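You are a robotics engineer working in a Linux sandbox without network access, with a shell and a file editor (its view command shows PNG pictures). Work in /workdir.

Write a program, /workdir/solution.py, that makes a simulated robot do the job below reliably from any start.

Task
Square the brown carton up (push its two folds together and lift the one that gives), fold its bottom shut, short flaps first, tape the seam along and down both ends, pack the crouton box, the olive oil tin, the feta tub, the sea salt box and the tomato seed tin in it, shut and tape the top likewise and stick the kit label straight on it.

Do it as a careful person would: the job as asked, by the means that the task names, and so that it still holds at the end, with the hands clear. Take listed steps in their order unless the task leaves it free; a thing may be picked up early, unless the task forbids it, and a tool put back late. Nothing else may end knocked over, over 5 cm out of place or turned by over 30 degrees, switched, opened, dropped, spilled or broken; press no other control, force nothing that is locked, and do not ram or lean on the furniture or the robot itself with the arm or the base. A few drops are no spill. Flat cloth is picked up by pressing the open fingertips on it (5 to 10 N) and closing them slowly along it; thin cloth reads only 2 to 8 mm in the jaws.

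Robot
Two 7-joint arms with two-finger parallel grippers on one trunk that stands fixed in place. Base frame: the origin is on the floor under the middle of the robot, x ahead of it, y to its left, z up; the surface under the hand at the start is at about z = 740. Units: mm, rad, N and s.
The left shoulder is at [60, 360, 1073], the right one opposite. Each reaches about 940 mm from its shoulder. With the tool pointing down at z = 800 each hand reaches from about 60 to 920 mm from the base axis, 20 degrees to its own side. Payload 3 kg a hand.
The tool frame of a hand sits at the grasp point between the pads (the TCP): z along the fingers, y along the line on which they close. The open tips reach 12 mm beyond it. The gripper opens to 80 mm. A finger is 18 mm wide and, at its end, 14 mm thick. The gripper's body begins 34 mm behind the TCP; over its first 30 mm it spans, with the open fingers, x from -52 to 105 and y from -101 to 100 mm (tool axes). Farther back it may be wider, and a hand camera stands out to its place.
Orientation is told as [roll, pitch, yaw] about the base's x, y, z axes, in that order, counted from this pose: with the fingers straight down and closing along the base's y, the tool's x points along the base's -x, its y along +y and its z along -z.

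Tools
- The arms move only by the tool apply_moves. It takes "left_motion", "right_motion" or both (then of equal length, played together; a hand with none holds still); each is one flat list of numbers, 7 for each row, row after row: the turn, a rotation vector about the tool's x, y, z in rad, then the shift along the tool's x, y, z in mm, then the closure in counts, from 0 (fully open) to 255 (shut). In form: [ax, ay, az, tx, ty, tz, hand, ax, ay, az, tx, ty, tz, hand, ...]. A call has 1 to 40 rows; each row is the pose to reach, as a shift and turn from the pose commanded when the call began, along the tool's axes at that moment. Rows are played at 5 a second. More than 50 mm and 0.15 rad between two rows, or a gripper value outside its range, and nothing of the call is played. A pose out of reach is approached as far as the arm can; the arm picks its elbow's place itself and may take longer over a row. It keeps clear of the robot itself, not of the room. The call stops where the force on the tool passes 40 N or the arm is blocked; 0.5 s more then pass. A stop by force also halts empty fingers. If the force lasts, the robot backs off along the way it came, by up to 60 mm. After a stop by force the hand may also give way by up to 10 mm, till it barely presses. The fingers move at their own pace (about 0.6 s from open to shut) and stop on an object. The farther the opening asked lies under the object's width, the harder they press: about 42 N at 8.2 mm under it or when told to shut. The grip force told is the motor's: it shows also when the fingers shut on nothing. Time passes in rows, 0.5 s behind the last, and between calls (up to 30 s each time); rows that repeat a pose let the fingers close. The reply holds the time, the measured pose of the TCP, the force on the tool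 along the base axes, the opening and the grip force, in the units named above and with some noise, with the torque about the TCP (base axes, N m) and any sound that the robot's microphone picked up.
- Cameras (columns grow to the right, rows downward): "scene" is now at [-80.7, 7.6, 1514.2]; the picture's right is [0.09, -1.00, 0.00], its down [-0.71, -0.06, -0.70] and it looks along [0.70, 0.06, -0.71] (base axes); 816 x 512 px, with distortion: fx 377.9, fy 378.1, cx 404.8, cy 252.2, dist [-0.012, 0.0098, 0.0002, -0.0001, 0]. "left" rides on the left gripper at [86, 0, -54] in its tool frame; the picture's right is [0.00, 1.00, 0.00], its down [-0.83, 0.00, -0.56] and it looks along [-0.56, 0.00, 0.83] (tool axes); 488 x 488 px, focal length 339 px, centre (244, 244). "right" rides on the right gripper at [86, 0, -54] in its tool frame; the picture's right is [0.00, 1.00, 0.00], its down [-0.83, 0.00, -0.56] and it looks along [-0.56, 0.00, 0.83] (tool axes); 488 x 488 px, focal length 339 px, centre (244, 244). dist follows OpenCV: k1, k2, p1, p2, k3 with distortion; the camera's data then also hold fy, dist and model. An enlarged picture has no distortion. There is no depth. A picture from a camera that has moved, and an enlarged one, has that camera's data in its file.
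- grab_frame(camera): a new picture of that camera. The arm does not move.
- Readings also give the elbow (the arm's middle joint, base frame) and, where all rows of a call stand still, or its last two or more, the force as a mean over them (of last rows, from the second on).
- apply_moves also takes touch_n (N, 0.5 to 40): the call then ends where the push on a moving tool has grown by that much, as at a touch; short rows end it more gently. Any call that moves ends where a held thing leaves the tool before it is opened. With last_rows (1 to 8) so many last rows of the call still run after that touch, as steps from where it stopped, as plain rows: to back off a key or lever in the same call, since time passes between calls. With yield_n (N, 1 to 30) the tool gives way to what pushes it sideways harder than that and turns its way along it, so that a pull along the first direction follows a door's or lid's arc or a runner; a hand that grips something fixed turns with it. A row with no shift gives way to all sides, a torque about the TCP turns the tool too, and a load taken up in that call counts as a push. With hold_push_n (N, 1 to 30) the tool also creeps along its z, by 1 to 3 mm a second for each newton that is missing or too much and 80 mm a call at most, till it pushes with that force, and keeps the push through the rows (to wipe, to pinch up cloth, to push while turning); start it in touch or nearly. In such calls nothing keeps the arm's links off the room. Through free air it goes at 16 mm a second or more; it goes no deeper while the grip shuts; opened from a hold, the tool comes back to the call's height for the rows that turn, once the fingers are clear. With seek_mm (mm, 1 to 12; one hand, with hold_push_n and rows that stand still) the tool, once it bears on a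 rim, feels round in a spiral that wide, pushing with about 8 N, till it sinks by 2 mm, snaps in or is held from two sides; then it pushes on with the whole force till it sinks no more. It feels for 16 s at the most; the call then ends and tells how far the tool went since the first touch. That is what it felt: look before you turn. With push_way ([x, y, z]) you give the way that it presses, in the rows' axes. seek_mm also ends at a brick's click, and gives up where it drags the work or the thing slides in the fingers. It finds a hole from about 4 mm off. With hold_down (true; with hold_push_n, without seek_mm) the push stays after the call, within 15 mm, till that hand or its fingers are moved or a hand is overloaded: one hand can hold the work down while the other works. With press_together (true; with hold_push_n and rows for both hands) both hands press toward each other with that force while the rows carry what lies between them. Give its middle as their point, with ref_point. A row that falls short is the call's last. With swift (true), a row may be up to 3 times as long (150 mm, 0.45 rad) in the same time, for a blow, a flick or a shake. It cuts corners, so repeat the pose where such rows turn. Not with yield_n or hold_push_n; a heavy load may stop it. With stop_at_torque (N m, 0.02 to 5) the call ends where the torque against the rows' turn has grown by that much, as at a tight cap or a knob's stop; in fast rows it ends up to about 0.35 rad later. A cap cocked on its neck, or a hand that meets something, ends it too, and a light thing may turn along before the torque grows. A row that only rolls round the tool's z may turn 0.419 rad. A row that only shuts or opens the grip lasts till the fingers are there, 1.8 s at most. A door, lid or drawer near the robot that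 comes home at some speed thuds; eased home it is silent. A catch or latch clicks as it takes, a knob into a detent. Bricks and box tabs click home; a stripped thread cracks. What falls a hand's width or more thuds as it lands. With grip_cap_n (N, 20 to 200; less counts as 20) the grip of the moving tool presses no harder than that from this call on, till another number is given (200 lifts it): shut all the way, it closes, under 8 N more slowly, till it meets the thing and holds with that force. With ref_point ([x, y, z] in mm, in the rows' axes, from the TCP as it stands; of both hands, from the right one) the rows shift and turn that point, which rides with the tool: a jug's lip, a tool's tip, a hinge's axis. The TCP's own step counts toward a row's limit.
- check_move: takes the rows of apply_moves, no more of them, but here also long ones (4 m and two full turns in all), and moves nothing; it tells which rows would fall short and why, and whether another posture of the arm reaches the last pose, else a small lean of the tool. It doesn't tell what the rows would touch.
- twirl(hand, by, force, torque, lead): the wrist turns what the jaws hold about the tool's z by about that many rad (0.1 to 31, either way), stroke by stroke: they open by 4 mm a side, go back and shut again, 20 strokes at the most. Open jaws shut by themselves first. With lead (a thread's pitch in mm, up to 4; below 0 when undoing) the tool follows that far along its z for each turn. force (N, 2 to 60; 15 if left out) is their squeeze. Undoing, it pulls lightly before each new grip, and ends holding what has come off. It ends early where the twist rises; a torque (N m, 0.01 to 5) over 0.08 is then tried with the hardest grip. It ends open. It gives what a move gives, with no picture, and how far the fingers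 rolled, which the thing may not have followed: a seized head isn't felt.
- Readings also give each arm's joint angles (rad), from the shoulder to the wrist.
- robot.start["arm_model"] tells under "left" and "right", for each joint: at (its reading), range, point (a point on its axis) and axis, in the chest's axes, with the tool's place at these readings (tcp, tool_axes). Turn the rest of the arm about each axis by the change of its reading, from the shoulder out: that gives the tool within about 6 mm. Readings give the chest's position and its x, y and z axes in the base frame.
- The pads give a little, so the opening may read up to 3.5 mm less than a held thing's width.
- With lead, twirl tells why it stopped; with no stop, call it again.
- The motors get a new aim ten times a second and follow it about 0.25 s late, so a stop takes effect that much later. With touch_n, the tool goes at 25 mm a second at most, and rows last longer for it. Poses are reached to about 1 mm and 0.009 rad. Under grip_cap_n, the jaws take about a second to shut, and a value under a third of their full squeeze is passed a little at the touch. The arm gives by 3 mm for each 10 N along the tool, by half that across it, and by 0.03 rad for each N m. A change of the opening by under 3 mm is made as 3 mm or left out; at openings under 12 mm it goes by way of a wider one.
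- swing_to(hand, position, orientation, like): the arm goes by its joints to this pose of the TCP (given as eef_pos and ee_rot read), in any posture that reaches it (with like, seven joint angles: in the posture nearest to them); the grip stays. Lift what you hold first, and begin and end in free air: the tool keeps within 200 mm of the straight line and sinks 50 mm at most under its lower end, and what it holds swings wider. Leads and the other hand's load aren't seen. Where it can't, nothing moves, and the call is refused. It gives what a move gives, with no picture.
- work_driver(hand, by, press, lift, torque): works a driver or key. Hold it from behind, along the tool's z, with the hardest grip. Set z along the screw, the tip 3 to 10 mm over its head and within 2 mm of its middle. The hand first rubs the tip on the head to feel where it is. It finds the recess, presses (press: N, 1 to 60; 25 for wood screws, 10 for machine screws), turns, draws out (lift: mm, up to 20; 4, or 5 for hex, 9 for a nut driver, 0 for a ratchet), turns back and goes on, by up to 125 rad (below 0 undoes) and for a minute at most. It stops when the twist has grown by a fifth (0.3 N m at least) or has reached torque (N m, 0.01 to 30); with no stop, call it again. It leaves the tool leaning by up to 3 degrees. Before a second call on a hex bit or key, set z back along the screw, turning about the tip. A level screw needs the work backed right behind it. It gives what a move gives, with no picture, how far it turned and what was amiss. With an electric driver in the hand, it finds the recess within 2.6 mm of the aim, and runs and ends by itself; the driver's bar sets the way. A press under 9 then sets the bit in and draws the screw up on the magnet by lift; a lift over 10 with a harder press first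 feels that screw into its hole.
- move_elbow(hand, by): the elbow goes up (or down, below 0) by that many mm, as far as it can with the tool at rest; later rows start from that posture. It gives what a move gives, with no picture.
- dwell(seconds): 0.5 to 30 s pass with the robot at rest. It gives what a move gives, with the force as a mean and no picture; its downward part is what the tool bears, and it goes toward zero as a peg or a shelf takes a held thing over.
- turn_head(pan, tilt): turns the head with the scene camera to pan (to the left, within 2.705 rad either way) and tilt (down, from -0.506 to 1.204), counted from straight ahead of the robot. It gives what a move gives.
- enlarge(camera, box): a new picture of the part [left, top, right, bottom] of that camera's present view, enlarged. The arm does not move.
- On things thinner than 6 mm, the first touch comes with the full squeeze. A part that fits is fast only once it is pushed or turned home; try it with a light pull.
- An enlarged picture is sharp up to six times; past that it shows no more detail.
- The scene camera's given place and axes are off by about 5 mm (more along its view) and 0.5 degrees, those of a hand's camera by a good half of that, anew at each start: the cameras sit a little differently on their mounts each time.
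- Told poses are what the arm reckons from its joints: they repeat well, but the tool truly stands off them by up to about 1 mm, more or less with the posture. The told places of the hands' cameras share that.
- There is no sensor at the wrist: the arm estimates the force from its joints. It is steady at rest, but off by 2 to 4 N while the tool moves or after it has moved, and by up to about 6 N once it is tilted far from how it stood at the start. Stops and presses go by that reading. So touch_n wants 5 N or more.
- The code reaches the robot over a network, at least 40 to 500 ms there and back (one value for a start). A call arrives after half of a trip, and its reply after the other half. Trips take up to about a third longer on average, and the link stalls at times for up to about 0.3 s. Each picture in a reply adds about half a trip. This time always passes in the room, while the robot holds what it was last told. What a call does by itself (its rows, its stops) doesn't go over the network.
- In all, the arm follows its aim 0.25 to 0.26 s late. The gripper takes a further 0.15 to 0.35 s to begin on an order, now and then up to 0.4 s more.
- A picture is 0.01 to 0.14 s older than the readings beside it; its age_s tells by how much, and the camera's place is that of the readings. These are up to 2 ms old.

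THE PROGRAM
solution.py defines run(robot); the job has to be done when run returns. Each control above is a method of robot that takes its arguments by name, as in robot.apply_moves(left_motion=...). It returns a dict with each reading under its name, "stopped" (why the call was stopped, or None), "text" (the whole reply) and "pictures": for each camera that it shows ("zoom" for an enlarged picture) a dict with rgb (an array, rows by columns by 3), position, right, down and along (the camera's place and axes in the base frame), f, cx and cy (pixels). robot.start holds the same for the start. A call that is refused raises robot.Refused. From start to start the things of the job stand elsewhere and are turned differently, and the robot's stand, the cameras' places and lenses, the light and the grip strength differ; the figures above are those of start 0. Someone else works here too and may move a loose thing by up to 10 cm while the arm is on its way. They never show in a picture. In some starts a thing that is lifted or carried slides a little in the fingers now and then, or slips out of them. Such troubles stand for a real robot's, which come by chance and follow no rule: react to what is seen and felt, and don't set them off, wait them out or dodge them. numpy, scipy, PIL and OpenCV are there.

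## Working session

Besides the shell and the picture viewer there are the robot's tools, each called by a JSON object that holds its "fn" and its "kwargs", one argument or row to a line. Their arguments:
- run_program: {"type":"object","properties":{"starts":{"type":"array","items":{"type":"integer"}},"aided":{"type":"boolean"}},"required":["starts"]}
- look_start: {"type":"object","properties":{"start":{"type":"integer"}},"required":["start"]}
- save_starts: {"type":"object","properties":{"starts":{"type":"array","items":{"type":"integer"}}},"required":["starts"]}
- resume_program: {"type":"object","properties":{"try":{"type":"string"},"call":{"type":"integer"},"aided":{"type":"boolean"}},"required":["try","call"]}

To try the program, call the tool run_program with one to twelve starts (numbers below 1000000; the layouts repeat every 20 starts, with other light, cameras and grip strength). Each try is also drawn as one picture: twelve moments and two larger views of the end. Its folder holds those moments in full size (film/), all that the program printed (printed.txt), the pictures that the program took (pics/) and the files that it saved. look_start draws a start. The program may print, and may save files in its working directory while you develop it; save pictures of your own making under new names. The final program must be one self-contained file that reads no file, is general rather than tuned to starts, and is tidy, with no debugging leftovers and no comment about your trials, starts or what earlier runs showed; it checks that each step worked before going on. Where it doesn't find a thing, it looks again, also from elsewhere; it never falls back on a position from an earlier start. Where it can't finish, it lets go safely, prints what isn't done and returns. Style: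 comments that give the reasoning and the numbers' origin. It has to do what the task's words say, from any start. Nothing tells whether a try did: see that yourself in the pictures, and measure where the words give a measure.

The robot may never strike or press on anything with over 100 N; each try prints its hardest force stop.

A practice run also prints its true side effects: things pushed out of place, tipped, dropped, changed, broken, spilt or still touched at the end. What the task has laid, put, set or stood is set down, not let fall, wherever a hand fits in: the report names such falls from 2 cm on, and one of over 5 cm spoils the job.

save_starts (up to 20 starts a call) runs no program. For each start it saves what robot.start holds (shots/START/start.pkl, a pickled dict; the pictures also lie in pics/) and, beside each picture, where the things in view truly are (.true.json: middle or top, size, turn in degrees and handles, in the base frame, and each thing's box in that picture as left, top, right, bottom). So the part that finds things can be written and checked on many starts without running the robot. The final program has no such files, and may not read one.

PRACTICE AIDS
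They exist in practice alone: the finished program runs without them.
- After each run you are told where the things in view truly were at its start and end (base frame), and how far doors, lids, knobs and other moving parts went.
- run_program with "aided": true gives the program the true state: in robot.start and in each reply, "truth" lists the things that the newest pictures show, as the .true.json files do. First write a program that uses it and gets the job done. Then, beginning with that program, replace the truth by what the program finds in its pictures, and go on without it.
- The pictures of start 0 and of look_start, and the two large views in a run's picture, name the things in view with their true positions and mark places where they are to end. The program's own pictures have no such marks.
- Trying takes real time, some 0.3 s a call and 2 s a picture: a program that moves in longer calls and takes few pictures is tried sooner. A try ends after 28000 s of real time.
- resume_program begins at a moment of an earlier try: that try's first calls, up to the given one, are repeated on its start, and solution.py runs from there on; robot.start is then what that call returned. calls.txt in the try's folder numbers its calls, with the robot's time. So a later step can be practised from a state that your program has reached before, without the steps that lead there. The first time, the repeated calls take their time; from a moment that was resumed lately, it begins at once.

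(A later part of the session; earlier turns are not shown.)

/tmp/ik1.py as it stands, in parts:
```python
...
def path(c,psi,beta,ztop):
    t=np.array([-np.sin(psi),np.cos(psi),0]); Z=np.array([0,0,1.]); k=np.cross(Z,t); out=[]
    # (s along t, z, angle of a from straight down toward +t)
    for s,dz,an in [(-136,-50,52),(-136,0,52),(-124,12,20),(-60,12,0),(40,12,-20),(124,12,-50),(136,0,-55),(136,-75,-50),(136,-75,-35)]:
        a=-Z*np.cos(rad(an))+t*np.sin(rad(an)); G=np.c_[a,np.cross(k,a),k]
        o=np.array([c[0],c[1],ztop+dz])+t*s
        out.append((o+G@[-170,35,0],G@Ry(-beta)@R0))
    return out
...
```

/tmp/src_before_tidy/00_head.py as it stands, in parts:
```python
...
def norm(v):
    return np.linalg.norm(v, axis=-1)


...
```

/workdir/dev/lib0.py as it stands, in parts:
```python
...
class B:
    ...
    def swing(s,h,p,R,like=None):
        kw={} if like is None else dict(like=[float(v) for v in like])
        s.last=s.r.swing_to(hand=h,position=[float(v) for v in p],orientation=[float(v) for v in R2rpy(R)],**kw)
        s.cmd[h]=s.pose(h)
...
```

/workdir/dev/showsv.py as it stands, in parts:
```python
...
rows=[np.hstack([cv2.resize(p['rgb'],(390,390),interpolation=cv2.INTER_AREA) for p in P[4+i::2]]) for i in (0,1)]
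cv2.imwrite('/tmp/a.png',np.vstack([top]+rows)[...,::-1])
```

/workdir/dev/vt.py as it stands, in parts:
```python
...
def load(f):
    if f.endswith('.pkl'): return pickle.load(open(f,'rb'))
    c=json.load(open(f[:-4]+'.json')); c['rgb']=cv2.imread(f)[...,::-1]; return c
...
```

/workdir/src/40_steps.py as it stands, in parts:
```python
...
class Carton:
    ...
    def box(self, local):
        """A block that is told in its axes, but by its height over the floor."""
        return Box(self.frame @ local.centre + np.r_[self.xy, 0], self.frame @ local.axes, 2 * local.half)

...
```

{"fn": "run_program", "kwargs": {
  "starts": [100,101,102,103,104,105,106,107,108,109],
  "aided": false
}}

```text
start 100: the program ran to its end; ended at 1277 s after 694 calls; force stops 0; side effects: none; picture: runs/100_start100/film.png
truly, at the start (base frame, mm): brown carton middle [610.0, 75.0, 742.0], turned -96.0 degrees; crouton box middle [492.0, 321.0, 760.0], turned -22.0 degrees; brown carton inside top [565.0, 80.0, 828.0], turned -96.0 degrees; olive oil tin middle [587.0, 469.0, 756.0], turned -142.0 degrees; feta tub middle [619.0, 351.0, 758.0], turned -16.0 degrees; sea salt box middle [459.0, 484.0, 756.0], turned -13.0 degrees; tomato seed tin middle [615.0, -459.0, 751.0], turned -80.0 degrees; kit label middle [745.0, 386.0, 815.0], turned -123.0 degrees; brown carton back bottom flap middle [499.0, -84.0, 752.0], turned to 0.0 degrees (shut 90.0, open 0.0); brown carton right bottom flap middle [499.0, -120.0, 745.0], turned to -0.0 degrees (shut 90.0, open 0.0); brown carton back wall middle [592.0, -94.0, 752.0], turned to 178.0 degrees (shut 90.0, open 0.0); brown carton front bottom flap middle [516.0, 85.0, 742.0], turned to 0.0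 degrees (shut 90.0, open 0.0); brown carton left bottom flap middle [524.0, 119.0, 749.0], turned to 0.0 degrees (shut 90.0, open 0.0); brown carton back top flap middle [686.0, -103.0, 752.0], turned to 0.0 degrees (shut 90.0, open 0.0); brown carton left wall middle [613.0, 110.0, 749.0], turned to 2.0 degrees (shut 90.0, open 0.0); green tape gun middle [583.0, -286.0, 769.0], turned 0.0 degrees
truly, at the end (base frame, mm): brown carton middle [668.0, 47.0, 792.0], turned -64.0 degrees; kit label middle [558.0, -20.0, 845.0], turned -154.0 degrees; planter pot middle [569.0, -595.0, 769.0], turned -90.0 degrees; folded green t-shirt middle [566.0, 685.0, 771.0], turned -89.0 degrees; planter pot middle [569.0, -681.0, 769.0], turned -90.0 degrees; folded green t-shirt middle [569.0, 690.0, 750.0], turned -91.0 degrees; planter pot middle [569.0, -767.0, 769.0], turned -90.0 degrees; chive seedling middle [694.0, -608.0, 794.0], turned -90.0 degrees
truly, parts that move: brown carton back bottom flap turns from 90 (shut) to 0 (open) degrees: 0 at the start, 0 to 90.3 on the way, 90 at the end; brown carton right bottom flap turns from 90 (shut) to 0 (open) degrees: -0 at the start, -0 to 99.9 on the way, 89.7 at the end; brown carton back wall turns from 90 (shut) to 0 (open) degrees: 178 at the start, 45 to 178 on the way, 90.1 at the end; brown carton front bottom flap turns from 90 (shut) to 0 (open) degrees: 0 at the start, 0 to 90.3 on the way, 90 at the end; brown carton left bottom flap turns from 90 (shut) to 0 (open) degrees: 0 at the start, 0 to 99.8 on the way, 89.7 at the end; brown carton back top flap turns from 90 (shut) to 0 (open) degrees: 0 at the start, 0 to 90.3 on the way, 90.1 at the end; brown carton left wall turns from 90 (shut) to 0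 (open) degrees: 2 at the start, 2 to 135 on the way, 89.9 at the end; brown carton right wall turns from 90 (shut) to 0 (open) degrees: 2 at the start, 2 to 135 on the way, 89.9 at the end
The carton is packed, taped and labelled.

start 101: the program ran to its end; ended at 1259 s after 697 calls; force stops 0; side effects: none; picture: runs/100_start101/film.png
truly, at the start (base frame, mm): brown carton middle [510.0, 135.0, 742.0], turned -79.0 degrees; crouton box middle [338.0, 300.0, 760.0], turned -90.0 degrees; brown carton inside top [467.0, 126.0, 828.0], turned -79.0 degrees; olive oil tin middle [407.0, 422.0, 756.0], turned 167.0 degrees; feta tub middle [436.0, 326.0, 758.0], turned 173.0 degrees; sea salt box middle [518.0, 467.0, 756.0], turned 128.0 degrees; tomato seed tin middle [408.0, -481.0, 751.0], turned 133.0 degrees; kit label middle [631.0, 371.0, 815.0], turned -110.0 degrees; brown carton back bottom flap middle [451.0, -50.0, 752.0], turned to 0.0 degrees (shut 90.0, open 0.0); brown carton back wall middle [543.0, -32.0, 752.0], turned to 178.0 degrees (shut 90.0, open 0.0); label feeder middle [655.0, 362.0, 777.0], turned -110.0 degrees; brown carton front bottom flap middle [418.0, 117.0, 742.0], turned to 0.0 degrees (shut 90.0, open 0.0); brown carton left bottom flap middle [415.0, 152.0, 749.0], turned to 0.0 degrees (shut 90.0, open 0.0); green tape gun middle [466.0, -285.0, 769.0], turned 5.0 degrees; brown carton back top flap middle [635.0, -14.0, 752.0], turned to 0.0 degrees (shut 90.0, open 0.0); brown carton left wall middle [504.0, 170.0, 749.0], turned to 2.0 degrees (shut 90.0, open 0.0)
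truly, at the end (base frame, mm): brown carton middle [629.0, 24.0, 792.0], turned -65.0 degrees; kit label middle [515.0, -37.0, 845.0], turned -154.0 degrees; planter pot middle [469.0, -595.0, 769.0], turned -90.0 degrees; folded green t-shirt middle [466.0, 685.0, 771.0], turned -89.0 degrees; planter pot middle [469.0, -681.0, 769.0], turned -90.0 degrees; chive seedling middle [594.0, -608.0, 794.0], turned -90.0 degrees; folded green t-shirt middle [469.0, 689.0, 750.0], turned -91.0 degrees; basil seedling middle [594.0, -680.0, 791.0], turned -90.0 degrees; planter pot middle [469.0, -767.0, 769.0], turned -90.0 degrees; purple basil seedling middle [594.0, -752.0, 791.0], turned -90.0 degrees; green tape gun middle [466.0, -286.0, 769.0], turned 5.0 degrees; seedling holder middle [594.0, -680.0, 754.0], turned -90.0 degrees
truly, parts that move: brown carton back bottom flap turns from 90 (shut) to 0 (open) degrees: 0 at the start, -0.5 to 90.3 on the way, 90 at the end; brown carton back wall turns from 90 (shut) to 0 (open) degrees: 178 at the start, 45 to 178 on the way, 90.1 at the end; brown carton front bottom flap turns from 90 (shut) to 0 (open) degrees: 0 at the start, -0.4 to 90.3 on the way, 90 at the end; brown carton left bottom flap turns from 90 (shut) to 0 (open) degrees: 0 at the start, -0.3 to 100.6 on the way, 89.7 at the end; brown carton back top flap turns from 90 (shut) to 0 (open) degrees: 0 at the start, 0 to 90.3 on the way, 90.1 at the end; brown carton left wall turns from 90 (shut) to 0 (open) degrees: 2 at the start, 2 to 135 on the way, 89.9 at the end; brown carton left top flap turns from 90 (shut) to 0 (open) degrees: 0 at the start, 0 to 100.8 on the way, 89.9 at the end; brown carton right bottom flap turns from 90 (shut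) to 0 (open) degrees: -0 at the start, -0.3 to 100.4 on the way, 89.7 at the end
The carton is packed, taped and labelled.

start 102: the program ran to its end; ended at 1246 s after 800 calls; force stops 0; side effects: none; picture: runs/100_start102/film.png
truly, at the start (base frame, mm): brown carton middle [469.0, 55.0, 742.0], turned -90.0 degrees; crouton box middle [381.0, 219.0, 760.0], turned -172.0 degrees; brown carton inside top [424.0, 55.0, 828.0], turned -90.0 degrees; olive oil tin middle [372.0, 395.0, 756.0], turned -105.0 degrees; feta tub middle [470.0, 442.0, 758.0], turned 61.0 degrees; sea salt box middle [500.0, 321.0, 756.0], turned -105.0 degrees; tomato seed tin middle [444.0, -480.0, 751.0], turned -121.0 degrees; kit label middle [604.0, 300.0, 815.0], turned -90.0 degrees; brown carton back top flap middle [563.0, -115.0, 752.0], turned to 0.0 degrees (shut 90.0, open 0.0); brown carton back wall middle [469.0, -115.0, 752.0], turned to 178.0 degrees (shut 90.0, open 0.0); leaflet middle [843.0, -60.0, 873.0], turned -90.0 degrees; brown carton front top flap middle [563.0, 55.0, 742.0], turned to 0.0 degrees (shut 90.0, open 0.0); brown carton left top flap middle [559.0, 90.0, 749.0], turned to 0.0 degrees (shut 90.0, open 0.0); green tape gun middle [498.0, -356.0, 769.0], turned 2.0 degrees; brown carton back bottom flap middle [375.0, -115.0, 752.0], turned to 0.0 degrees (shut 90.0, open 0.0); label feeder middle [630.0, 300.0, 777.0], turned -90.0 degrees
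truly, at the end (base frame, mm): brown carton middle [651.0, 19.0, 792.0], turned -69.0 degrees; kit label middle [533.0, -31.0, 845.0], turned -159.0 degrees; folded green t-shirt middle [466.0, 635.0, 771.0], turned -89.0 degrees; planter pot middle [469.0, -645.0, 769.0], turned -90.0 degrees; folded green t-shirt middle [469.0, 639.0, 750.0], turned -91.0 degrees; planter pot middle [469.0, -731.0, 769.0], turned -90.0 degrees; chive seedling middle [594.0, -658.0, 794.0], turned -90.0 degrees; green tape gun middle [498.0, -356.0, 769.0], turned 2.0 degrees; basil seedling middle [594.0, -730.0, 791.0], turned -90.0 degrees; planter pot middle [469.0, -817.0, 769.0], turned -90.0 degrees
truly, parts that move: brown carton back top flap turns from 90 (shut) to 0 (open) degrees: 0 at the start, -0.4 to 90.3 on the way, 90.1 at the end; brown carton back wall turns from 90 (shut) to 0 (open) degrees: 178 at the start, 45 to 178 on the way, 90.1 at the end; brown carton front top flap turns from 90 (shut) to 0 (open) degrees: 0 at the start, -1 to 90.3 on the way, 90.1 at the end; brown carton left top flap turns from 90 (shut) to 0 (open) degrees: 0 at the start, -0.3 to 101.9 on the way, 89.9 at the end; brown carton back bottom flap turns from 90 (shut) to 0 (open) degrees: 0 at the start, -0.6 to 90.3 on the way, 90 at the end; brown carton right wall turns from 90 (shut) to 0 (open) degrees: 2 at the start, 2 to 135 on the way, 89.9 at the end; brown carton right bottom flap turns from 90 (shut) to 0 (open) degrees: -0 at the start, -0.4 to 99 on the way, 89.7 at the end; brown carton right top flap turns from 90 (shut) to 0 (open) degrees: -0 at the start, -0 to 99.8 on the way, 89.9 at the end
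The carton is packed, taped and labelled.

start 103: the program ran to its end; ended at 1158 s after 756 calls; force stops 0; side effects: none; picture: runs/100_start103/film.png
truly, at the start (base frame, mm): brown carton middle [474.0, 64.0, 742.0], turned -72.0 degrees; crouton box middle [367.0, 305.0, 760.0], turned 94.0 degrees; brown carton inside top [432.0, 50.0, 828.0], turned -72.0 degrees; olive oil tin middle [340.0, 504.0, 756.0], turned 75.0 degrees; feta tub middle [682.0, 144.0, 758.0], turned -105.0 degrees; sea salt box middle [514.0, 451.0, 756.0], turned 94.0 degrees; tomato seed tin middle [341.0, -470.0, 751.0], turned -102.0 degrees; kit label middle [624.0, 312.0, 815.0], turned -86.0 degrees; label feeder middle [650.0, 314.0, 777.0], turned -86.0 degrees; brown carton back wall middle [528.0, -97.0, 752.0], turned to 178.0 degrees (shut 90.0, open 0.0); brown carton back bottom flap middle [439.0, -126.0, 752.0], turned to 0.0 degrees (shut 90.0, open 0.0); brown carton back top flap middle [617.0, -67.0, 752.0], turned to 0.0 degrees (shut 90.0, open 0.0); brown carton front bottom flap middle [385.0, 35.0, 742.0], turned to 0.0 degrees (shut 90.0, open 0.0); brown carton left wall middle [463.0, 98.0, 749.0], turned to 2.0 degrees (shut 90.0, open 0.0); brown carton left bottom flap middle [378.0, 69.0, 749.0], turned to 0.0 degrees (shut 90.0, open 0.0); brown carton front top flap middle [563.0, 94.0, 742.0], turned to 0.0 degrees (shut 90.0, open 0.0)
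truly, at the end (base frame, mm): brown carton middle [669.0, 44.0, 792.0], turned -64.0 degrees; kit label middle [556.0, -17.0, 845.0], turned -154.0 degrees; planter pot middle [469.0, -595.0, 769.0], turned -90.0 degrees; folded green t-shirt middle [466.0, 685.0, 771.0], turned -89.0 degrees; planter pot middle [469.0, -681.0, 769.0], turned -90.0 degrees; chive seedling middle [594.0, -608.0, 794.0], turned -90.0 degrees; folded green t-shirt middle [469.0, 690.0, 750.0], turned -91.0 degrees; basil seedling middle [594.0, -680.0, 791.0], turned -90.0 degrees; planter pot middle [469.0, -767.0, 769.0], turned -90.0 degrees; purple basil seedling middle [594.0, -752.0, 791.0], turned -90.0 degrees; seedling holder middle [594.0, -680.0, 754.0], turned -90.0 degrees; green tape gun middle [562.0, -321.0, 769.0], turned -8.0 degrees
truly, parts that move: brown carton back wall turns from 90 (shut) to 0 (open) degrees: 178 at the start, 45 to 178 on the way, 90.1 at the end; brown carton back bottom flap turns from 90 (shut) to 0 (open) degrees: 0 at the start, -0.4 to 90.3 on the way, 90 at the end; brown carton back top flap turns from 90 (shut) to 0 (open) degrees: 0 at the start, 0 to 90.3 on the way, 90.1 at the end; brown carton front bottom flap turns from 90 (shut) to 0 (open) degrees: 0 at the start, -0.2 to 90.3 on the way, 90 at the end; brown carton left wall turns from 90 (shut) to 0 (open) degrees: 2 at the start, 2 to 135 on the way, 89.9 at the end; brown carton left bottom flap turns from 90 (shut) to 0 (open) degrees: 0 at the start, -0.1 to 99.7 on the way, 89.7 at the end; brown carton front top flap turns from 90 (shut) to 0 (open) degrees: 0 at the start, -1.3 to 90.3 on the way, 90.1 at the end; brown carton right bottom flap turns from 90 (shut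) to 0 (open) degrees: -0 at the start, -0 to 99.3 on the way, 89.7 at the end
The carton is packed, taped and labelled.

start 104: the program ran to its end; ended at 1377 s after 788 calls; force stops 1, the hardest at 40 N; side effects: none; picture: runs/100_start104/film.png
truly, at the start (base frame, mm): brown carton middle [419.0, 5.0, 742.0], turned -90.0 degrees; crouton box middle [308.0, 208.0, 760.0], turned 171.0 degrees; brown carton inside top [374.0, 5.0, 828.0], turned -90.0 degrees; olive oil tin middle [323.0, 390.0, 756.0], turned 52.0 degrees; feta tub middle [449.0, 220.0, 758.0], turned -157.0 degrees; sea salt box middle [461.0, 337.0, 756.0], turned -136.0 degrees; tomato seed tin middle [303.0, -574.0, 751.0], turned -4.0 degrees; kit label middle [554.0, 250.0, 815.0], turned -90.0 degrees; leaflet middle [793.0, -110.0, 873.0], turned -90.0 degrees; label feeder middle [580.0, 250.0, 777.0], turned -90.0 degrees; brown carton back top flap middle [513.0, -165.0, 752.0], turned to 0.0 degrees (shut 90.0, open 0.0); folded green t-shirt middle [416.0, 585.0, 771.0], turned -89.0 degrees; folded green t-shirt middle [419.0, 590.0, 750.0], turned -91.0 degrees; brown carton back wall middle [419.0, -165.0, 752.0], turned to 178.0 degrees (shut 90.0, open 0.0); brown carton front top flap middle [513.0, 5.0, 742.0], turned to 0.0 degrees (shut 90.0, open 0.0); brown carton left top flap middle [509.0, 40.0, 749.0], turned to 0.0 degrees (shut 90.0, open 0.0)
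truly, at the end (base frame, mm): brown carton middle [590.0, -55.0, 792.0], turned -68.0 degrees; kit label middle [473.0, -109.0, 845.0], turned -158.0 degrees; folded green t-shirt middle [416.0, 585.0, 771.0], turned -89.0 degrees; folded green t-shirt middle [419.0, 590.0, 750.0], turned -91.0 degrees; planter pot middle [419.0, -695.0, 769.0], turned -90.0 degrees; green tape gun middle [449.0, -406.0, 769.0], turned 2.0 degrees; chive seedling middle [544.0, -708.0, 794.0], turned -90.0 degrees; planter pot middle [419.0, -781.0, 769.0], turned -90.0 degrees; basil seedling middle [544.0, -780.0, 791.0], turned -90.0 degrees
truly, parts that move: brown carton back top flap turns from 90 (shut) to 0 (open) degrees: 0 at the start, -0.3 to 90.3 on the way, 90.1 at the end; brown carton back wall turns from 90 (shut) to 0 (open) degrees: 178 at the start, 45 to 178 on the way, 90.6 at the end; brown carton front top flap turns from 90 (shut) to 0 (open) degrees: 0 at the start, -2.4 to 90.3 on the way, 90.1 at the end; brown carton left top flap turns from 90 (shut) to 0 (open) degrees: 0 at the start, 0 to 97.3 on the way, 89.8 at the end; brown carton right wall turns from 90 (shut) to 0 (open) degrees: 2 at the start, 2 to 135 on the way, 89.4 at the end; brown carton right top flap turns from 90 (shut) to 0 (open) degrees: -0 at the start, -0 to 101.8 on the way, 89.8 at the end; brown carton right bottom flap turns from 90 (shut) to 0 (open) degrees: -0 at the start, -0.2 to 100.8 on the way, 89.7 at the end; brown carton back bottom flap turns from 90 (shut) to 0 (open) degrees: 0 at the start, -0.2 to 90.3 on the way, 90 at the end
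The carton is packed, taped and labelled.

start 105: the program ran to its end; ended at 1266 s after 806 calls; force stops 0; side effects: none; picture: runs/100_start105/film.png
truly, at the start (base frame, mm): brown carton middle [441.0, 158.0, 742.0], turned -83.0 degrees; crouton box middle [444.0, 377.0, 760.0], turned -10.0 degrees; brown carton inside top [396.0, 153.0, 828.0], turned -83.0 degrees; olive oil tin middle [410.0, 487.0, 756.0], turned -56.0 degrees; feta tub middle [586.0, 334.0, 758.0], turned 7.0 degrees; sea salt box middle [511.0, 492.0, 756.0], turned 11.0 degrees; tomato seed tin middle [452.0, -438.0, 751.0], turned -84.0 degrees; kit label middle [633.0, 450.0, 815.0], turned -90.0 degrees; brown carton back top flap middle [553.0, 0.0, 752.0], turned to 0.0 degrees (shut 90.0, open 0.0); brown carton back wall middle [460.0, -11.0, 752.0], turned to 178.0 degrees (shut 90.0, open 0.0); brown carton front top flap middle [534.0, 169.0, 742.0], turned to 0.0 degrees (shut 90.0, open 0.0); brown carton back bottom flap middle [367.0, -22.0, 752.0], turned to 0.0 degrees (shut 90.0, open 0.0); leaflet middle [806.0, 119.0, 873.0], turned -92.0 degrees; brown carton left top flap middle [526.0, 203.0, 749.0], turned to 0.0 degrees (shut 90.0, open 0.0); brown carton left wall middle [437.0, 193.0, 749.0], turned to 2.0 degrees (shut 90.0, open 0.0); green tape gun middle [630.0, -267.0, 769.0], turned 5.0 degrees
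truly, at the end (base frame, mm): brown carton middle [608.0, 2.0, 792.0], turned -65.0 degrees; kit label middle [495.0, -56.0, 845.0], turned -155.0 degrees; planter pot middle [519.0, -545.0, 769.0], turned -90.0 degrees; planter pot middle [519.0, -631.0, 769.0], turned -90.0 degrees; planter pot middle [519.0, -717.0, 769.0], turned -90.0 degrees; folded green t-shirt middle [516.0, 735.0, 771.0], turned -89.0 degrees; chive seedling middle [644.0, -558.0, 794.0], turned -90.0 degrees; basil seedling middle [644.0, -630.0, 791.0], turned -90.0 degrees; folded green t-shirt middle [519.0, 739.0, 750.0], turned -91.0 degrees; purple basil seedling middle [644.0, -702.0, 791.0], turned -90.0 degrees; label feeder middle [659.0, 451.0, 777.0], turned -90.0 degrees
truly, parts that move: brown carton back top flap turns from 90 (shut) to 0 (open) degrees: 0 at the start, -0.1 to 90.3 on the way, 90.1 at the end; brown carton back wall turns from 90 (shut) to 0 (open) degrees: 178 at the start, 45 to 178 on the way, 90.1 at the end; brown carton front top flap turns from 90 (shut) to 0 (open) degrees: 0 at the start, -1.2 to 90.3 on the way, 90.1 at the end; brown carton back bottom flap turns from 90 (shut) to 0 (open) degrees: 0 at the start, 0 to 90.3 on the way, 90 at the end; brown carton left top flap turns from 90 (shut) to 0 (open) degrees: 0 at the start, -0.3 to 98.7 on the way, 89.8 at the end; brown carton left wall turns from 90 (shut) to 0 (open) degrees: 2 at the start, 2 to 135 on the way, 89.9 at the end; brown carton left bottom flap turns from 90 (shut) to 0 (open) degrees: 0 at the start, -0.5 to 100.1 on the way, 89.7 at the end; brown carton front bottom flap turns from 90 (shut) to 0 (open) degrees: 0 at the start, -0.2 to 90.3 on the way, 90 at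 the end
The carton is packed, taped and labelled.

start 106: the program ran to its end; ended at 1294 s after 746 calls; force stops 0; side effects: none; picture: runs/100_start106/film.png
truly, at the start (base frame, mm): brown carton middle [439.0, 71.0, 742.0], turned -76.0 degrees; crouton box middle [488.0, 268.0, 760.0], turned 18.0 degrees; brown carton inside top [395.0, 61.0, 828.0], turned -76.0 degrees; olive oil tin middle [455.0, 385.0, 756.0], turned 98.0 degrees; feta tub middle [560.0, 428.0, 758.0], turned 161.0 degrees; sea salt box middle [661.0, 156.0, 756.0], turned -101.0 degrees; tomato seed tin middle [422.0, -479.0, 751.0], turned -116.0 degrees; kit label middle [695.0, 320.0, 815.0], turned -115.0 degrees; brown carton back top flap middle [570.0, -72.0, 752.0], turned to 0.0 degrees (shut 90.0, open 0.0); green tape gun middle [564.0, -299.0, 769.0], turned -20.0 degrees; brown carton back wall middle [478.0, -94.0, 752.0], turned to 178.0 degrees (shut 90.0, open 0.0); leaflet middle [884.0, -66.0, 873.0], turned -93.0 degrees; brown carton back bottom flap middle [387.0, -116.0, 752.0], turned to 0.0 degrees (shut 90.0, open 0.0); label feeder middle [719.0, 309.0, 777.0], turned -115.0 degrees; brown carton left top flap middle [518.0, 126.0, 749.0], turned to 0.0 degrees (shut 90.0, open 0.0); brown carton left wall middle [430.0, 105.0, 749.0], turned to 2.0 degrees (shut 90.0, open 0.0)
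truly, at the end (base frame, mm): brown carton middle [607.0, 12.0, 792.0], turned -63.0 degrees; kit label middle [497.0, -55.0, 845.0], turned -152.0 degrees; folded green t-shirt middle [516.0, 635.0, 771.0], turned -89.0 degrees; planter pot middle [519.0, -645.0, 769.0], turned -90.0 degrees; folded green t-shirt middle [519.0, 639.0, 750.0], turned -91.0 degrees; planter pot middle [519.0, -731.0, 769.0], turned -90.0 degrees; chive seedling middle [644.0, -658.0, 794.0], turned -90.0 degrees; basil seedling middle [644.0, -730.0, 791.0], turned -90.0 degrees
truly, parts that move: brown carton back top flap turns from 90 (shut) to 0 (open) degrees: 0 at the start, 0 to 90.3 on the way, 90.1 at the end; brown carton back wall turns from 90 (shut) to 0 (open) degrees: 178 at the start, 45 to 178 on the way, 90.7 at the end; brown carton back bottom flap turns from 90 (shut) to 0 (open) degrees: 0 at the start, -0.4 to 90.3 on the way, 90 at the end; brown carton left top flap turns from 90 (shut) to 0 (open) degrees: 0 at the start, 0 to 97.3 on the way, 89.8 at the end; brown carton left wall turns from 90 (shut) to 0 (open) degrees: 2 at the start, 2 to 135 on the way, 89.3 at the end; brown carton right bottom flap turns from 90 (shut) to 0 (open) degrees: -0 at the start, -0 to 100.2 on the way, 89.7 at the end; brown carton right wall turns from 90 (shut) to 0 (open) degrees: 2 at the start, 2 to 135 on the way, 89.3 at the end; brown carton left bottom flap turns from 90 (shut) to 0 (open) degrees: 0 at the start, -0.2 to 99.2 on the way, 89.7 at the end
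The carton is packed, taped and labelled.

start 107: the program ran to its end; ended at 1323 s after 736 calls; force stops 0; side effects: none; picture: runs/100_start107/film.png
truly, at the start (base frame, mm): brown carton middle [460.0, 118.0, 742.0], turned -65.0 degrees; crouton box middle [435.0, 322.0, 760.0], turned 87.0 degrees; brown carton inside top [420.0, 98.0, 828.0], turned -65.0 degrees; olive oil tin middle [555.0, 365.0, 756.0], turned 139.0 degrees; feta tub middle [640.0, 493.0, 758.0], turned -170.0 degrees; sea salt box middle [410.0, 568.0, 756.0], turned 32.0 degrees; tomato seed tin middle [560.0, -419.0, 751.0], turned 141.0 degrees; kit label middle [695.0, 339.0, 815.0], turned -71.0 degrees; brown carton back top flap middle [617.0, 4.0, 752.0], turned to 0.0 degrees (shut 90.0, open 0.0); brown carton back wall middle [532.0, -36.0, 752.0], turned to 178.0 degrees (shut 90.0, open 0.0); green tape gun middle [562.0, -215.0, 769.0], turned -11.0 degrees; brown carton back bottom flap middle [448.0, -76.0, 752.0], turned to 0.0 degrees (shut 90.0, open 0.0); leaflet middle [882.0, 35.0, 873.0], turned -98.0 degrees; brown carton front top flap middle [545.0, 158.0, 742.0], turned to 0.0 degrees (shut 90.0, open 0.0); brown carton left top flap middle [526.0, 188.0, 749.0], turned to 0.0 degrees (shut 90.0, open 0.0); brown carton left wall middle [445.0, 149.0, 749.0], turned to 2.0 degrees (shut 90.0, open 0.0)
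truly, at the end (base frame, mm): brown carton middle [665.0, 50.0, 792.0], turned -63.0 degrees; kit label middle [555.0, -15.0, 845.0], turned -153.0 degrees; planter pot middle [519.0, -545.0, 769.0], turned -90.0 degrees; planter pot middle [519.0, -631.0, 769.0], turned -90.0 degrees; planter pot middle [519.0, -717.0, 769.0], turned -90.0 degrees; folded green t-shirt middle [516.0, 735.0, 771.0], turned -89.0 degrees; chive seedling middle [644.0, -558.0, 794.0], turned -90.0 degrees; basil seedling middle [644.0, -630.0, 791.0], turned -90.0 degrees; folded green t-shirt middle [519.0, 739.0, 750.0], turned -91.0 degrees; purple basil seedling middle [644.0, -702.0, 791.0], turned -90.0 degrees
truly, parts that move: brown carton back top flap turns from 90 (shut) to 0 (open) degrees: 0 at the start, -0.1 to 90.3 on the way, 90.1 at the end; brown carton back wall turns from 90 (shut) to 0 (open) degrees: 178 at the start, 45 to 178 on the way, 90.2 at the end; brown carton back bottom flap turns from 90 (shut) to 0 (open) degrees: 0 at the start, -0.5 to 90.3 on the way, 90 at the end; brown carton front top flap turns from 90 (shut) to 0 (open) degrees: 0 at the start, -0.8 to 90.3 on the way, 90.1 at the end; brown carton left top flap turns from 90 (shut) to 0 (open) degrees: 0 at the start, 0 to 99.5 on the way, 89.9 at the end; brown carton left wall turns from 90 (shut) to 0 (open) degrees: 2 at the start, 2 to 135 on the way, 89.8 at the end; brown carton left bottom flap turns from 90 (shut) to 0 (open) degrees: 0 at the start, 0 to 99.2 on the way, 89.7 at the end; brown carton right bottom flap turns from 90 (shut) to 0 (open) degrees: -0 at the start, -0.2 to 100.4 on the way, 89.7 at the end
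The carton is packed, taped and labelled.

start 108: the program ran to its end; ended at 1252 s after 755 calls; force stops 0; side effects: none; picture: runs/100_start108/film.png
truly, at the start (base frame, mm): brown carton middle [529.0, 24.0, 742.0], turned -89.0 degrees; crouton box middle [461.0, 245.0, 760.0], turned 66.0 degrees; brown carton inside top [485.0, 23.0, 828.0], turned -89.0 degrees; olive oil tin middle [567.0, 353.0, 756.0], turned -102.0 degrees; feta tub middle [562.0, 242.0, 758.0], turned 115.0 degrees; sea salt box middle [752.0, 124.0, 756.0], turned -23.0 degrees; tomato seed tin middle [453.0, -524.0, 751.0], turned 164.0 degrees; kit label middle [698.0, 310.0, 815.0], turned -94.0 degrees; brown carton back top flap middle [627.0, -144.0, 752.0], turned to 0.0 degrees (shut 90.0, open 0.0); brown carton back wall middle [533.0, -146.0, 752.0], turned to 178.0 degrees (shut 90.0, open 0.0); brown carton back bottom flap middle [439.0, -148.0, 752.0], turned to 0.0 degrees (shut 90.0, open 0.0); brown carton front top flap middle [623.0, 26.0, 742.0], turned to 0.0 degrees (shut 90.0, open 0.0); brown carton left top flap middle [619.0, 61.0, 749.0], turned to 0.0 degrees (shut 90.0, open 0.0); label feeder middle [724.0, 308.0, 777.0], turned -94.0 degrees; brown carton left wall middle [529.0, 59.0, 749.0], turned to 2.0 degrees (shut 90.0, open 0.0); brown carton front bottom flap middle [436.0, 22.0, 742.0], turned to 0.0 degrees (shut 90.0, open 0.0)
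truly, at the end (base frame, mm): brown carton middle [629.0, -56.0, 792.0], turned -64.0 degrees; kit label middle [516.0, -115.0, 845.0], turned -154.0 degrees; folded green t-shirt middle [566.0, 635.0, 771.0], turned -89.0 degrees; planter pot middle [569.0, -645.0, 769.0], turned -90.0 degrees; folded green t-shirt middle [569.0, 640.0, 750.0], turned -91.0 degrees; planter pot middle [569.0, -731.0, 769.0], turned -90.0 degrees; green tape gun middle [595.0, -392.0, 769.0], turned -7.0 degrees
truly, parts that move: brown carton back top flap turns from 90 (shut) to 0 (open) degrees: 0 at the start, 0 to 90.3 on the way, 90.1 at the end; brown carton back wall turns from 90 (shut) to 0 (open) degrees: 178 at the start, 45 to 178 on the way, 90.1 at the end; brown carton back bottom flap turns from 90 (shut) to 0 (open) degrees: 0 at the start, -0.9 to 90.3 on the way, 90 at the end; brown carton front top flap turns from 90 (shut) to 0 (open) degrees: 0 at the start, -1 to 90.3 on the way, 90.1 at the end; brown carton left top flap turns from 90 (shut) to 0 (open) degrees: 0 at the start, -0.1 to 99.4 on the way, 89.9 at the end; brown carton left wall turns from 90 (shut) to 0 (open) degrees: 2 at the start, 2 to 135 on the way, 89.9 at the end; brown carton front bottom flap turns from 90 (shut) to 0 (open) degrees: 0 at the start, -0.3 to 90.3 on the way, 90 at the end; brown carton right bottom flap turns from 90 (shut) to 0 (open) degrees: -0 at the start, -0.1 to 101.1 on the way, 89.7 at the end
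The carton is packed, taped and labelled.

start 109: the program ran to its end; ended at 1271 s after 772 calls; force stops 0; side effects: none; picture: runs/100_start109/film.png
truly, at the start (base frame, mm): brown carton middle [529.0, 152.0, 742.0], turned -73.0 degrees; crouton box middle [418.0, 368.0, 760.0], turned -11.0 degrees; brown carton inside top [487.0, 139.0, 828.0], turned -73.0 degrees; olive oil tin middle [629.0, 536.0, 756.0], turned -41.0 degrees; feta tub middle [414.0, 465.0, 758.0], turned -56.0 degrees; sea salt box middle [588.0, 373.0, 756.0], turned 86.0 degrees; tomato seed tin middle [461.0, -409.0, 751.0], turned 2.0 degrees; kit label middle [720.0, 395.0, 815.0], turned -126.0 degrees; brown carton back wall middle [579.0, -11.0, 752.0], turned to 178.0 degrees (shut 90.0, open 0.0); brown carton back top flap middle [668.0, 17.0, 752.0], turned to 0.0 degrees (shut 90.0, open 0.0); brown carton back bottom flap middle [489.0, -38.0, 752.0], turned to 0.0 degrees (shut 90.0, open 0.0); brown carton front top flap middle [619.0, 179.0, 742.0], turned to 0.0 degrees (shut 90.0, open 0.0); brown carton left wall middle [519.0, 185.0, 749.0], turned to 2.0 degrees (shut 90.0, open 0.0); leaflet middle [856.0, -26.0, 873.0], turned -99.0 degrees; brown carton front bottom flap middle [439.0, 125.0, 742.0], turned to 0.0 degrees (shut 90.0, open 0.0); brown carton left top flap middle [605.0, 212.0, 749.0], turned to 0.0 degrees (shut 90.0, open 0.0)
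truly, at the end (base frame, mm): brown carton middle [646.0, 66.0, 792.0], turned -64.0 degrees; kit label middle [534.0, 3.0, 845.0], turned -154.0 degrees; planter pot middle [519.0, -545.0, 769.0], turned -90.0 degrees; planter pot middle [519.0, -631.0, 769.0], turned -90.0 degrees; planter pot middle [519.0, -717.0, 769.0], turned -90.0 degrees; folded green t-shirt middle [516.0, 735.0, 771.0], turned -89.0 degrees; chive seedling middle [644.0, -558.0, 794.0], turned -90.0 degrees; basil seedling middle [644.0, -630.0, 791.0], turned -90.0 degrees; folded green t-shirt middle [519.0, 739.0, 750.0], turned -91.0 degrees; purple basil seedling middle [644.0, -702.0, 791.0], turned -90.0 degrees
truly, parts that move: brown carton back wall turns from 90 (shut) to 0 (open) degrees: 178 at the start, 45 to 178 on the way, 90.1 at the end; brown carton back top flap turns from 90 (shut) to 0 (open) degrees: 0 at the start, -0.2 to 90.3 on the way, 90.1 at the end; brown carton back bottom flap turns from 90 (shut) to 0 (open) degrees: 0 at the start, 0 to 90.3 on the way, 90 at the end; brown carton front top flap turns from 90 (shut) to 0 (open) degrees: 0 at the start, -1.4 to 90.3 on the way, 90.1 at the end; brown carton left wall turns from 90 (shut) to 0 (open) degrees: 2 at the start, 2 to 135 on the way, 89.9 at the end; brown carton front bottom flap turns from 90 (shut) to 0 (open) degrees: 0 at the start, -0.3 to 90.3 on the way, 90 at the end; brown carton left top flap turns from 90 (shut) to 0 (open) degrees: 0 at the start, 0 to 99.1 on the way, 89.9 at the end; brown carton left bottom flap turns from 90 (shut) to 0 (open) degrees: 0 at the start, 0 to 100.1 on the way, 89.7 at the end
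The carton is packed, taped and labelled.
```

View /workdir/runs/100_start100/film.png

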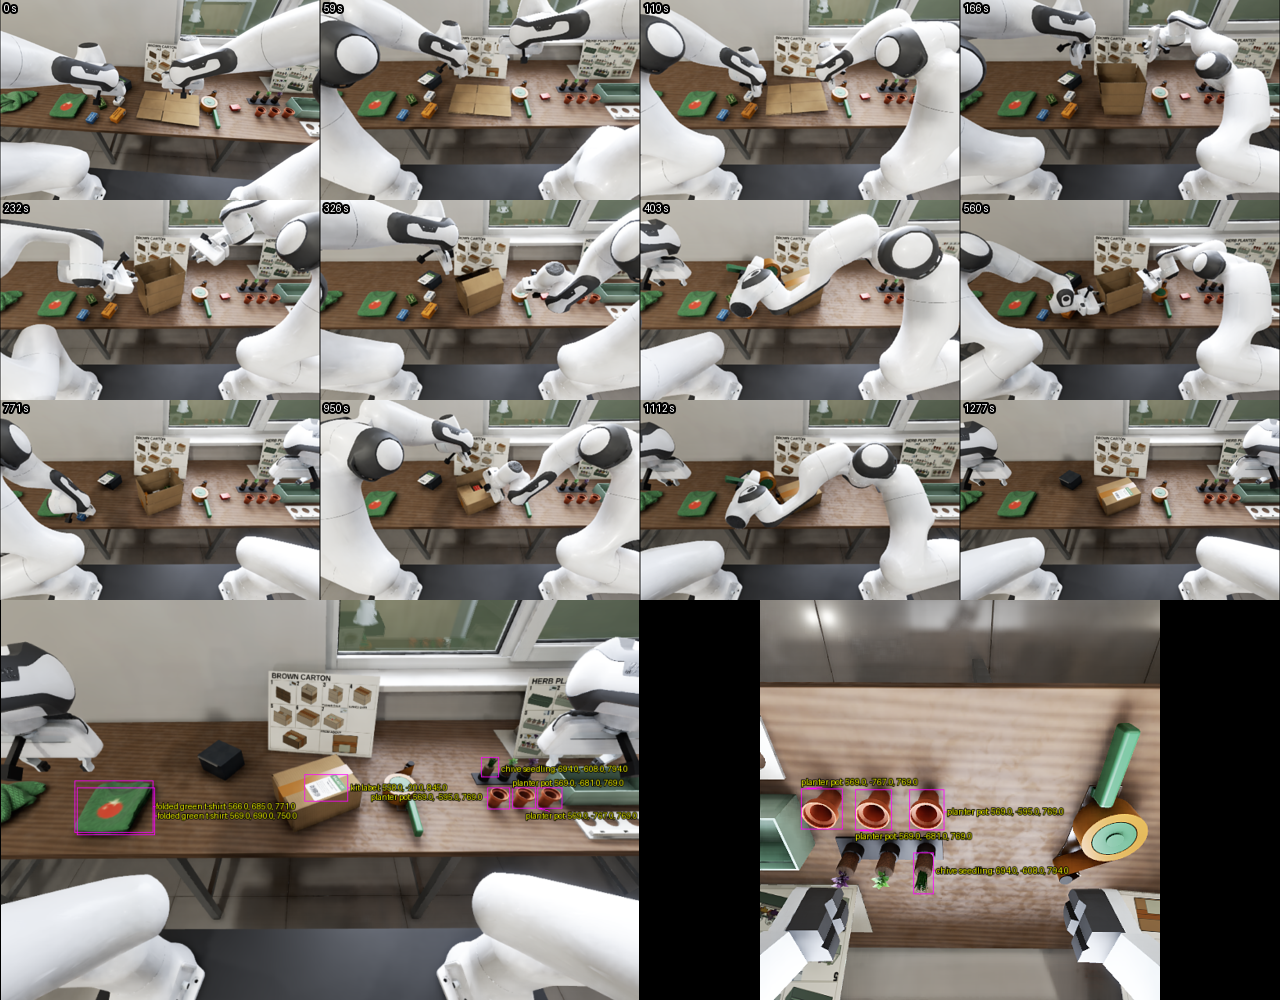

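```bash
cd /workdir && cp solution.py /workdir/final_v100.py.bak; ls runs/100_start100 runs/100_start100/film; ls runs/100_start100/pics | wc -l; ls runs/100_start100/pics | tail -12; head -5 runs/100_start100/calls.txt | cut -c1-200; tail -5 runs/100_start100/calls.txt | cut -c1-200; df -h /workdir | tail -1
```

```text
runs/100_start100:
calls.txt
film
film.png
pics
printed.txt
solution.py

runs/100_start100/film:
00_0s.png
01_59s.png
02_110s.png
03_166s.png
04_232s.png
05_326s.png
06_403s.png
07_560s.png
08_771s.png
09_950s.png
10_1112s.png
11_1277s.png
218
684_zoom.json
684_zoom.png
688_left.json
688_left.png
689_zoom.json
689_zoom.png
741_left.json
741_left.png
742_right.json
742_right.png
743_zoom.json
743_zoom.png
1 3.7 s apply_moves
2 5.0 s turn_head
3 5.3 s grab_frame
4 5.8 s enlarge
5 6.3 s enlarge
684 1269.7 s swing_to
685 1270.8 s apply_moves
686 1273.5 s swing_to
687 1275.3 s swing_to
688 1277.2 s apply_moves
/dev/vda        252G  5.0G   77G   7% /
```

```bash
cd /workdir && cat runs/100_start100/pics/741_left.json | head -c 600; echo; cat > dev/proof.py <<'E'
"""proof.py RUN [first] [count] -> /tmp/a.png: per start: taped bottom (left,right), packed (left), end (left,right,zoom)"""
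import sys,glob,json,cv2,numpy as np,re,os
dirs=sorted(glob.glob(f'/workdir/runs/{sys.argv[1]}_start*'),key=lambda d:int(d.split('start')[-1]))
a=int(sys.argv[2]) if len(sys.argv)>2 else 0; n=int(sys.argv[3]) if len(sys.argv)>3 else 5
rows=[];S=250
for d in dirs[a:a+n]:
    fs=sorted(glob.glob(d+'/pics/*.png'),key=lambda f:int(os.path.basename(f).split('_')[0]))
    kinds=[os.path.basename(f)[:-4].split('_')[1] for f in fs]; up,down=[],[]
    for i in range(len(fs)-2):
        if kinds[i:i+3]==['left','right','zoom']:
            J=[json.load(open(f[:-4]+'.json')) for f in fs[i:i+2]]
            P=[np.array(j.get('position') or j.get('pos')) for j in J]
            if abs(np.linalg.norm(P[0]-P[1])-552)<12 and abs(P[0][2]-P[1][2])<5:
                if abs(P[0][2]-1141.5)<5: down.append(fs[i:i+3])
                if abs(P[0][2]-1057.5)<5: up.append(fs[i:i+3])
    def im(f,box=None):
        x=cv2.imread(f)
        if box: x=x[box[1]:box[3],box[0]:box[2]]
        else:
            h,w=x.shape[:2]; m=int(min(h,w)*.9); x=x[(h-m)//2:(h+m)//2,(w-m)//2:(w+m)//2]
        return cv2.resize(x,(S,S),interpolation=cv2.INTER_AREA)
    B=(74,30,414,370)
    pk=up[-4] if len(up)>=4 else up[-1]
    r=[im(down[-1][0],B),im(down[-1][1],B),im(pk[0],(94,40,394,340)),im(pk[1],(94,40,394,340)),im(up[-1][0],B),im(up[-1][1],B)]
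    r=np.hstack(r); cv2.putText(r,d.split('start')[-1]+f' {len(down)}/{len(up)}',(4,18),0,.6,(0,255,255),2); rows.append(r)
cv2.imwrite('/tmp/a.png',np.vstack(rows))
E
./py dev/proof.py 100 0 5; cp /tmp/a.png /tmp/a1.png; ./py dev/proof.py 100 5 5; cp /tmp/a.png /tmp/a2.png
```

```text
{"position": [469.3, 249.8, 1057.1], "right": [0.8989, 0.4382, -0.0011], "down": [0.3631, -0.7437, 0.5612], "along": [0.2451, -0.5049, -0.8276], "f": 339.4, "cx": 244.0, "cy": 244.0, "age_s": 0.033}
```

View /tmp/a1.png

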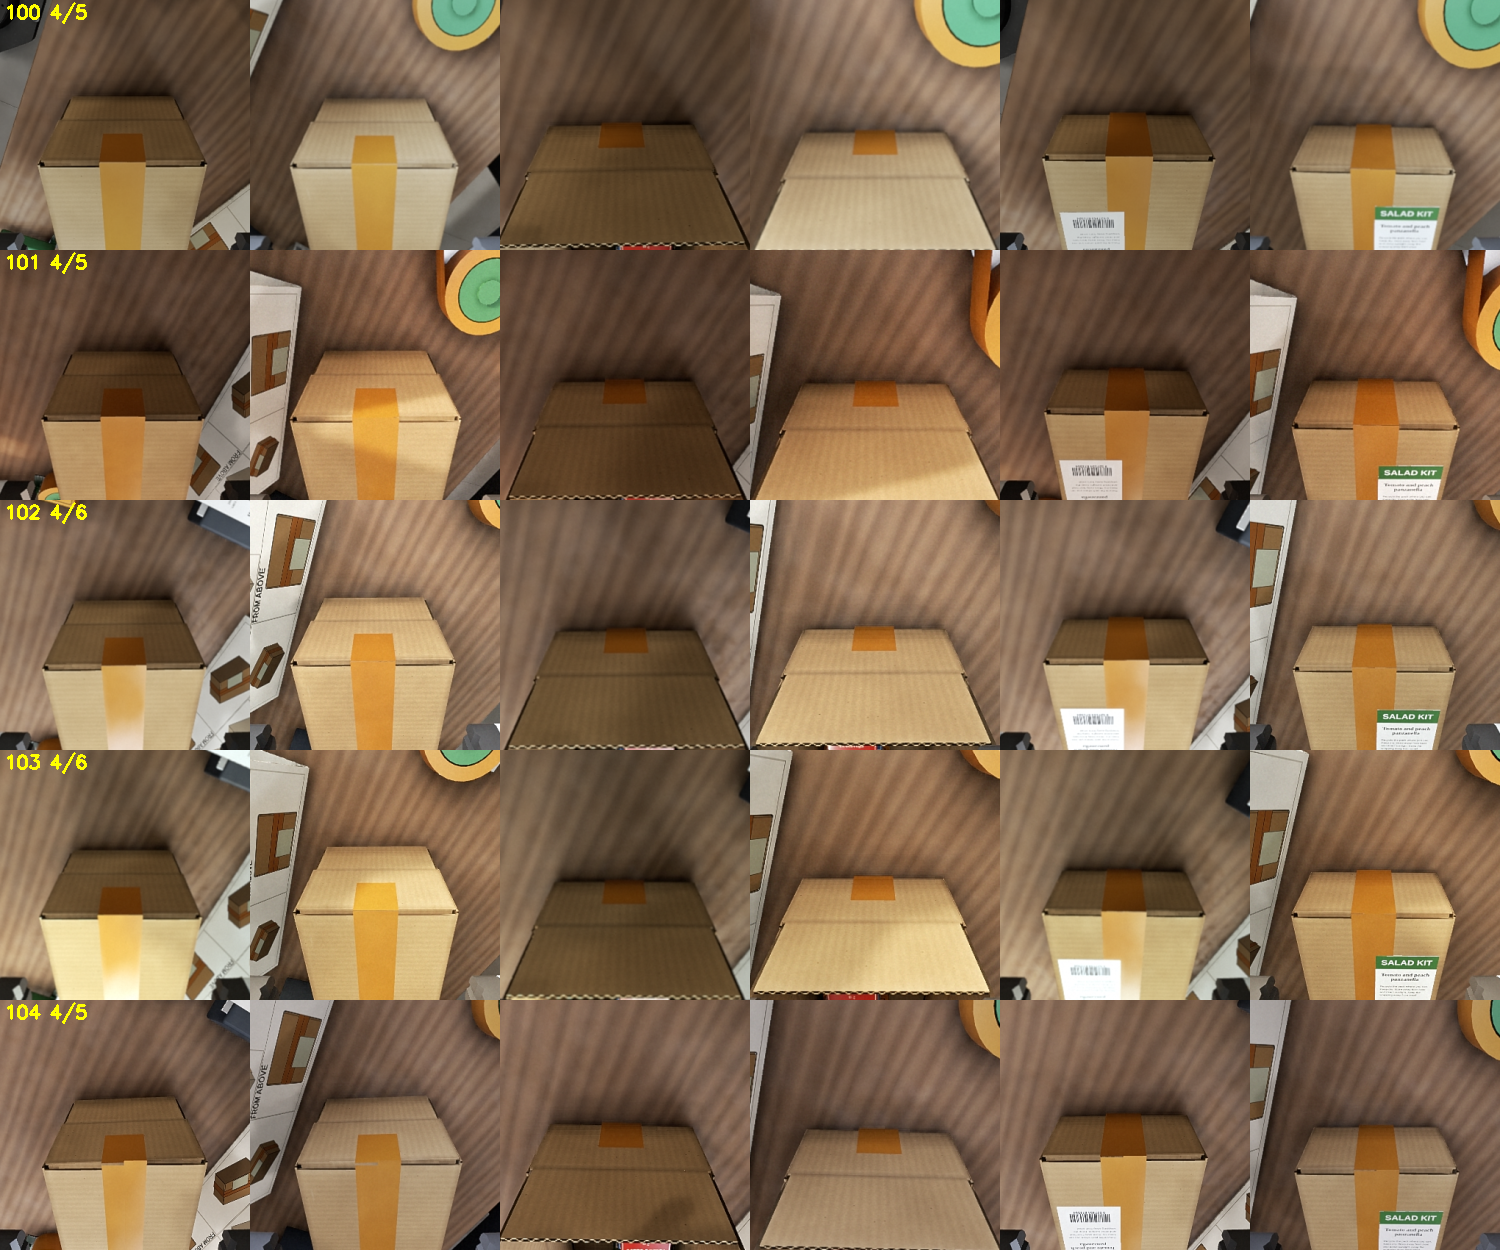

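```bash
cd /workdir && ./py - <<'E'
s=open('dev/proof.py').read()
a=s.index("    B=(74,30"); b=s.index("    r=np.hstack(r)")
s=s[:a]+'''    B=(104,140,384,420)
    ins=[f for f in fs if 'zoom' not in f and 'scene' not in f and abs(json.load(open(f[:-4]+'.json'))['position'][2]-1064)<2.5 and json.load(open(f[:-4]+'.json'))['along'][0]>0.3]
    end=cv2.imread(sorted(glob.glob(d+'/film/*.png'))[-1])[100:330,150:660]
    r=[im(down[-1][0],B),im(down[-1][1],B),im(ins[-1],(64,90,424,450)),im(up[-1][0],B),im(up[-1][1],B),cv2.resize(end,(S*510//230,S))]
'''+s[b:]
s=s.replace('S=250','S=210')
open('dev/proof.py','w').write(s)
E
./py dev/proof.py 100 0 5; cp /tmp/a.png /tmp/a1.png; ./py dev/proof.py 100 5 5; cp /tmp/a.png /tmp/a2.png
```

```text
(no output)
```

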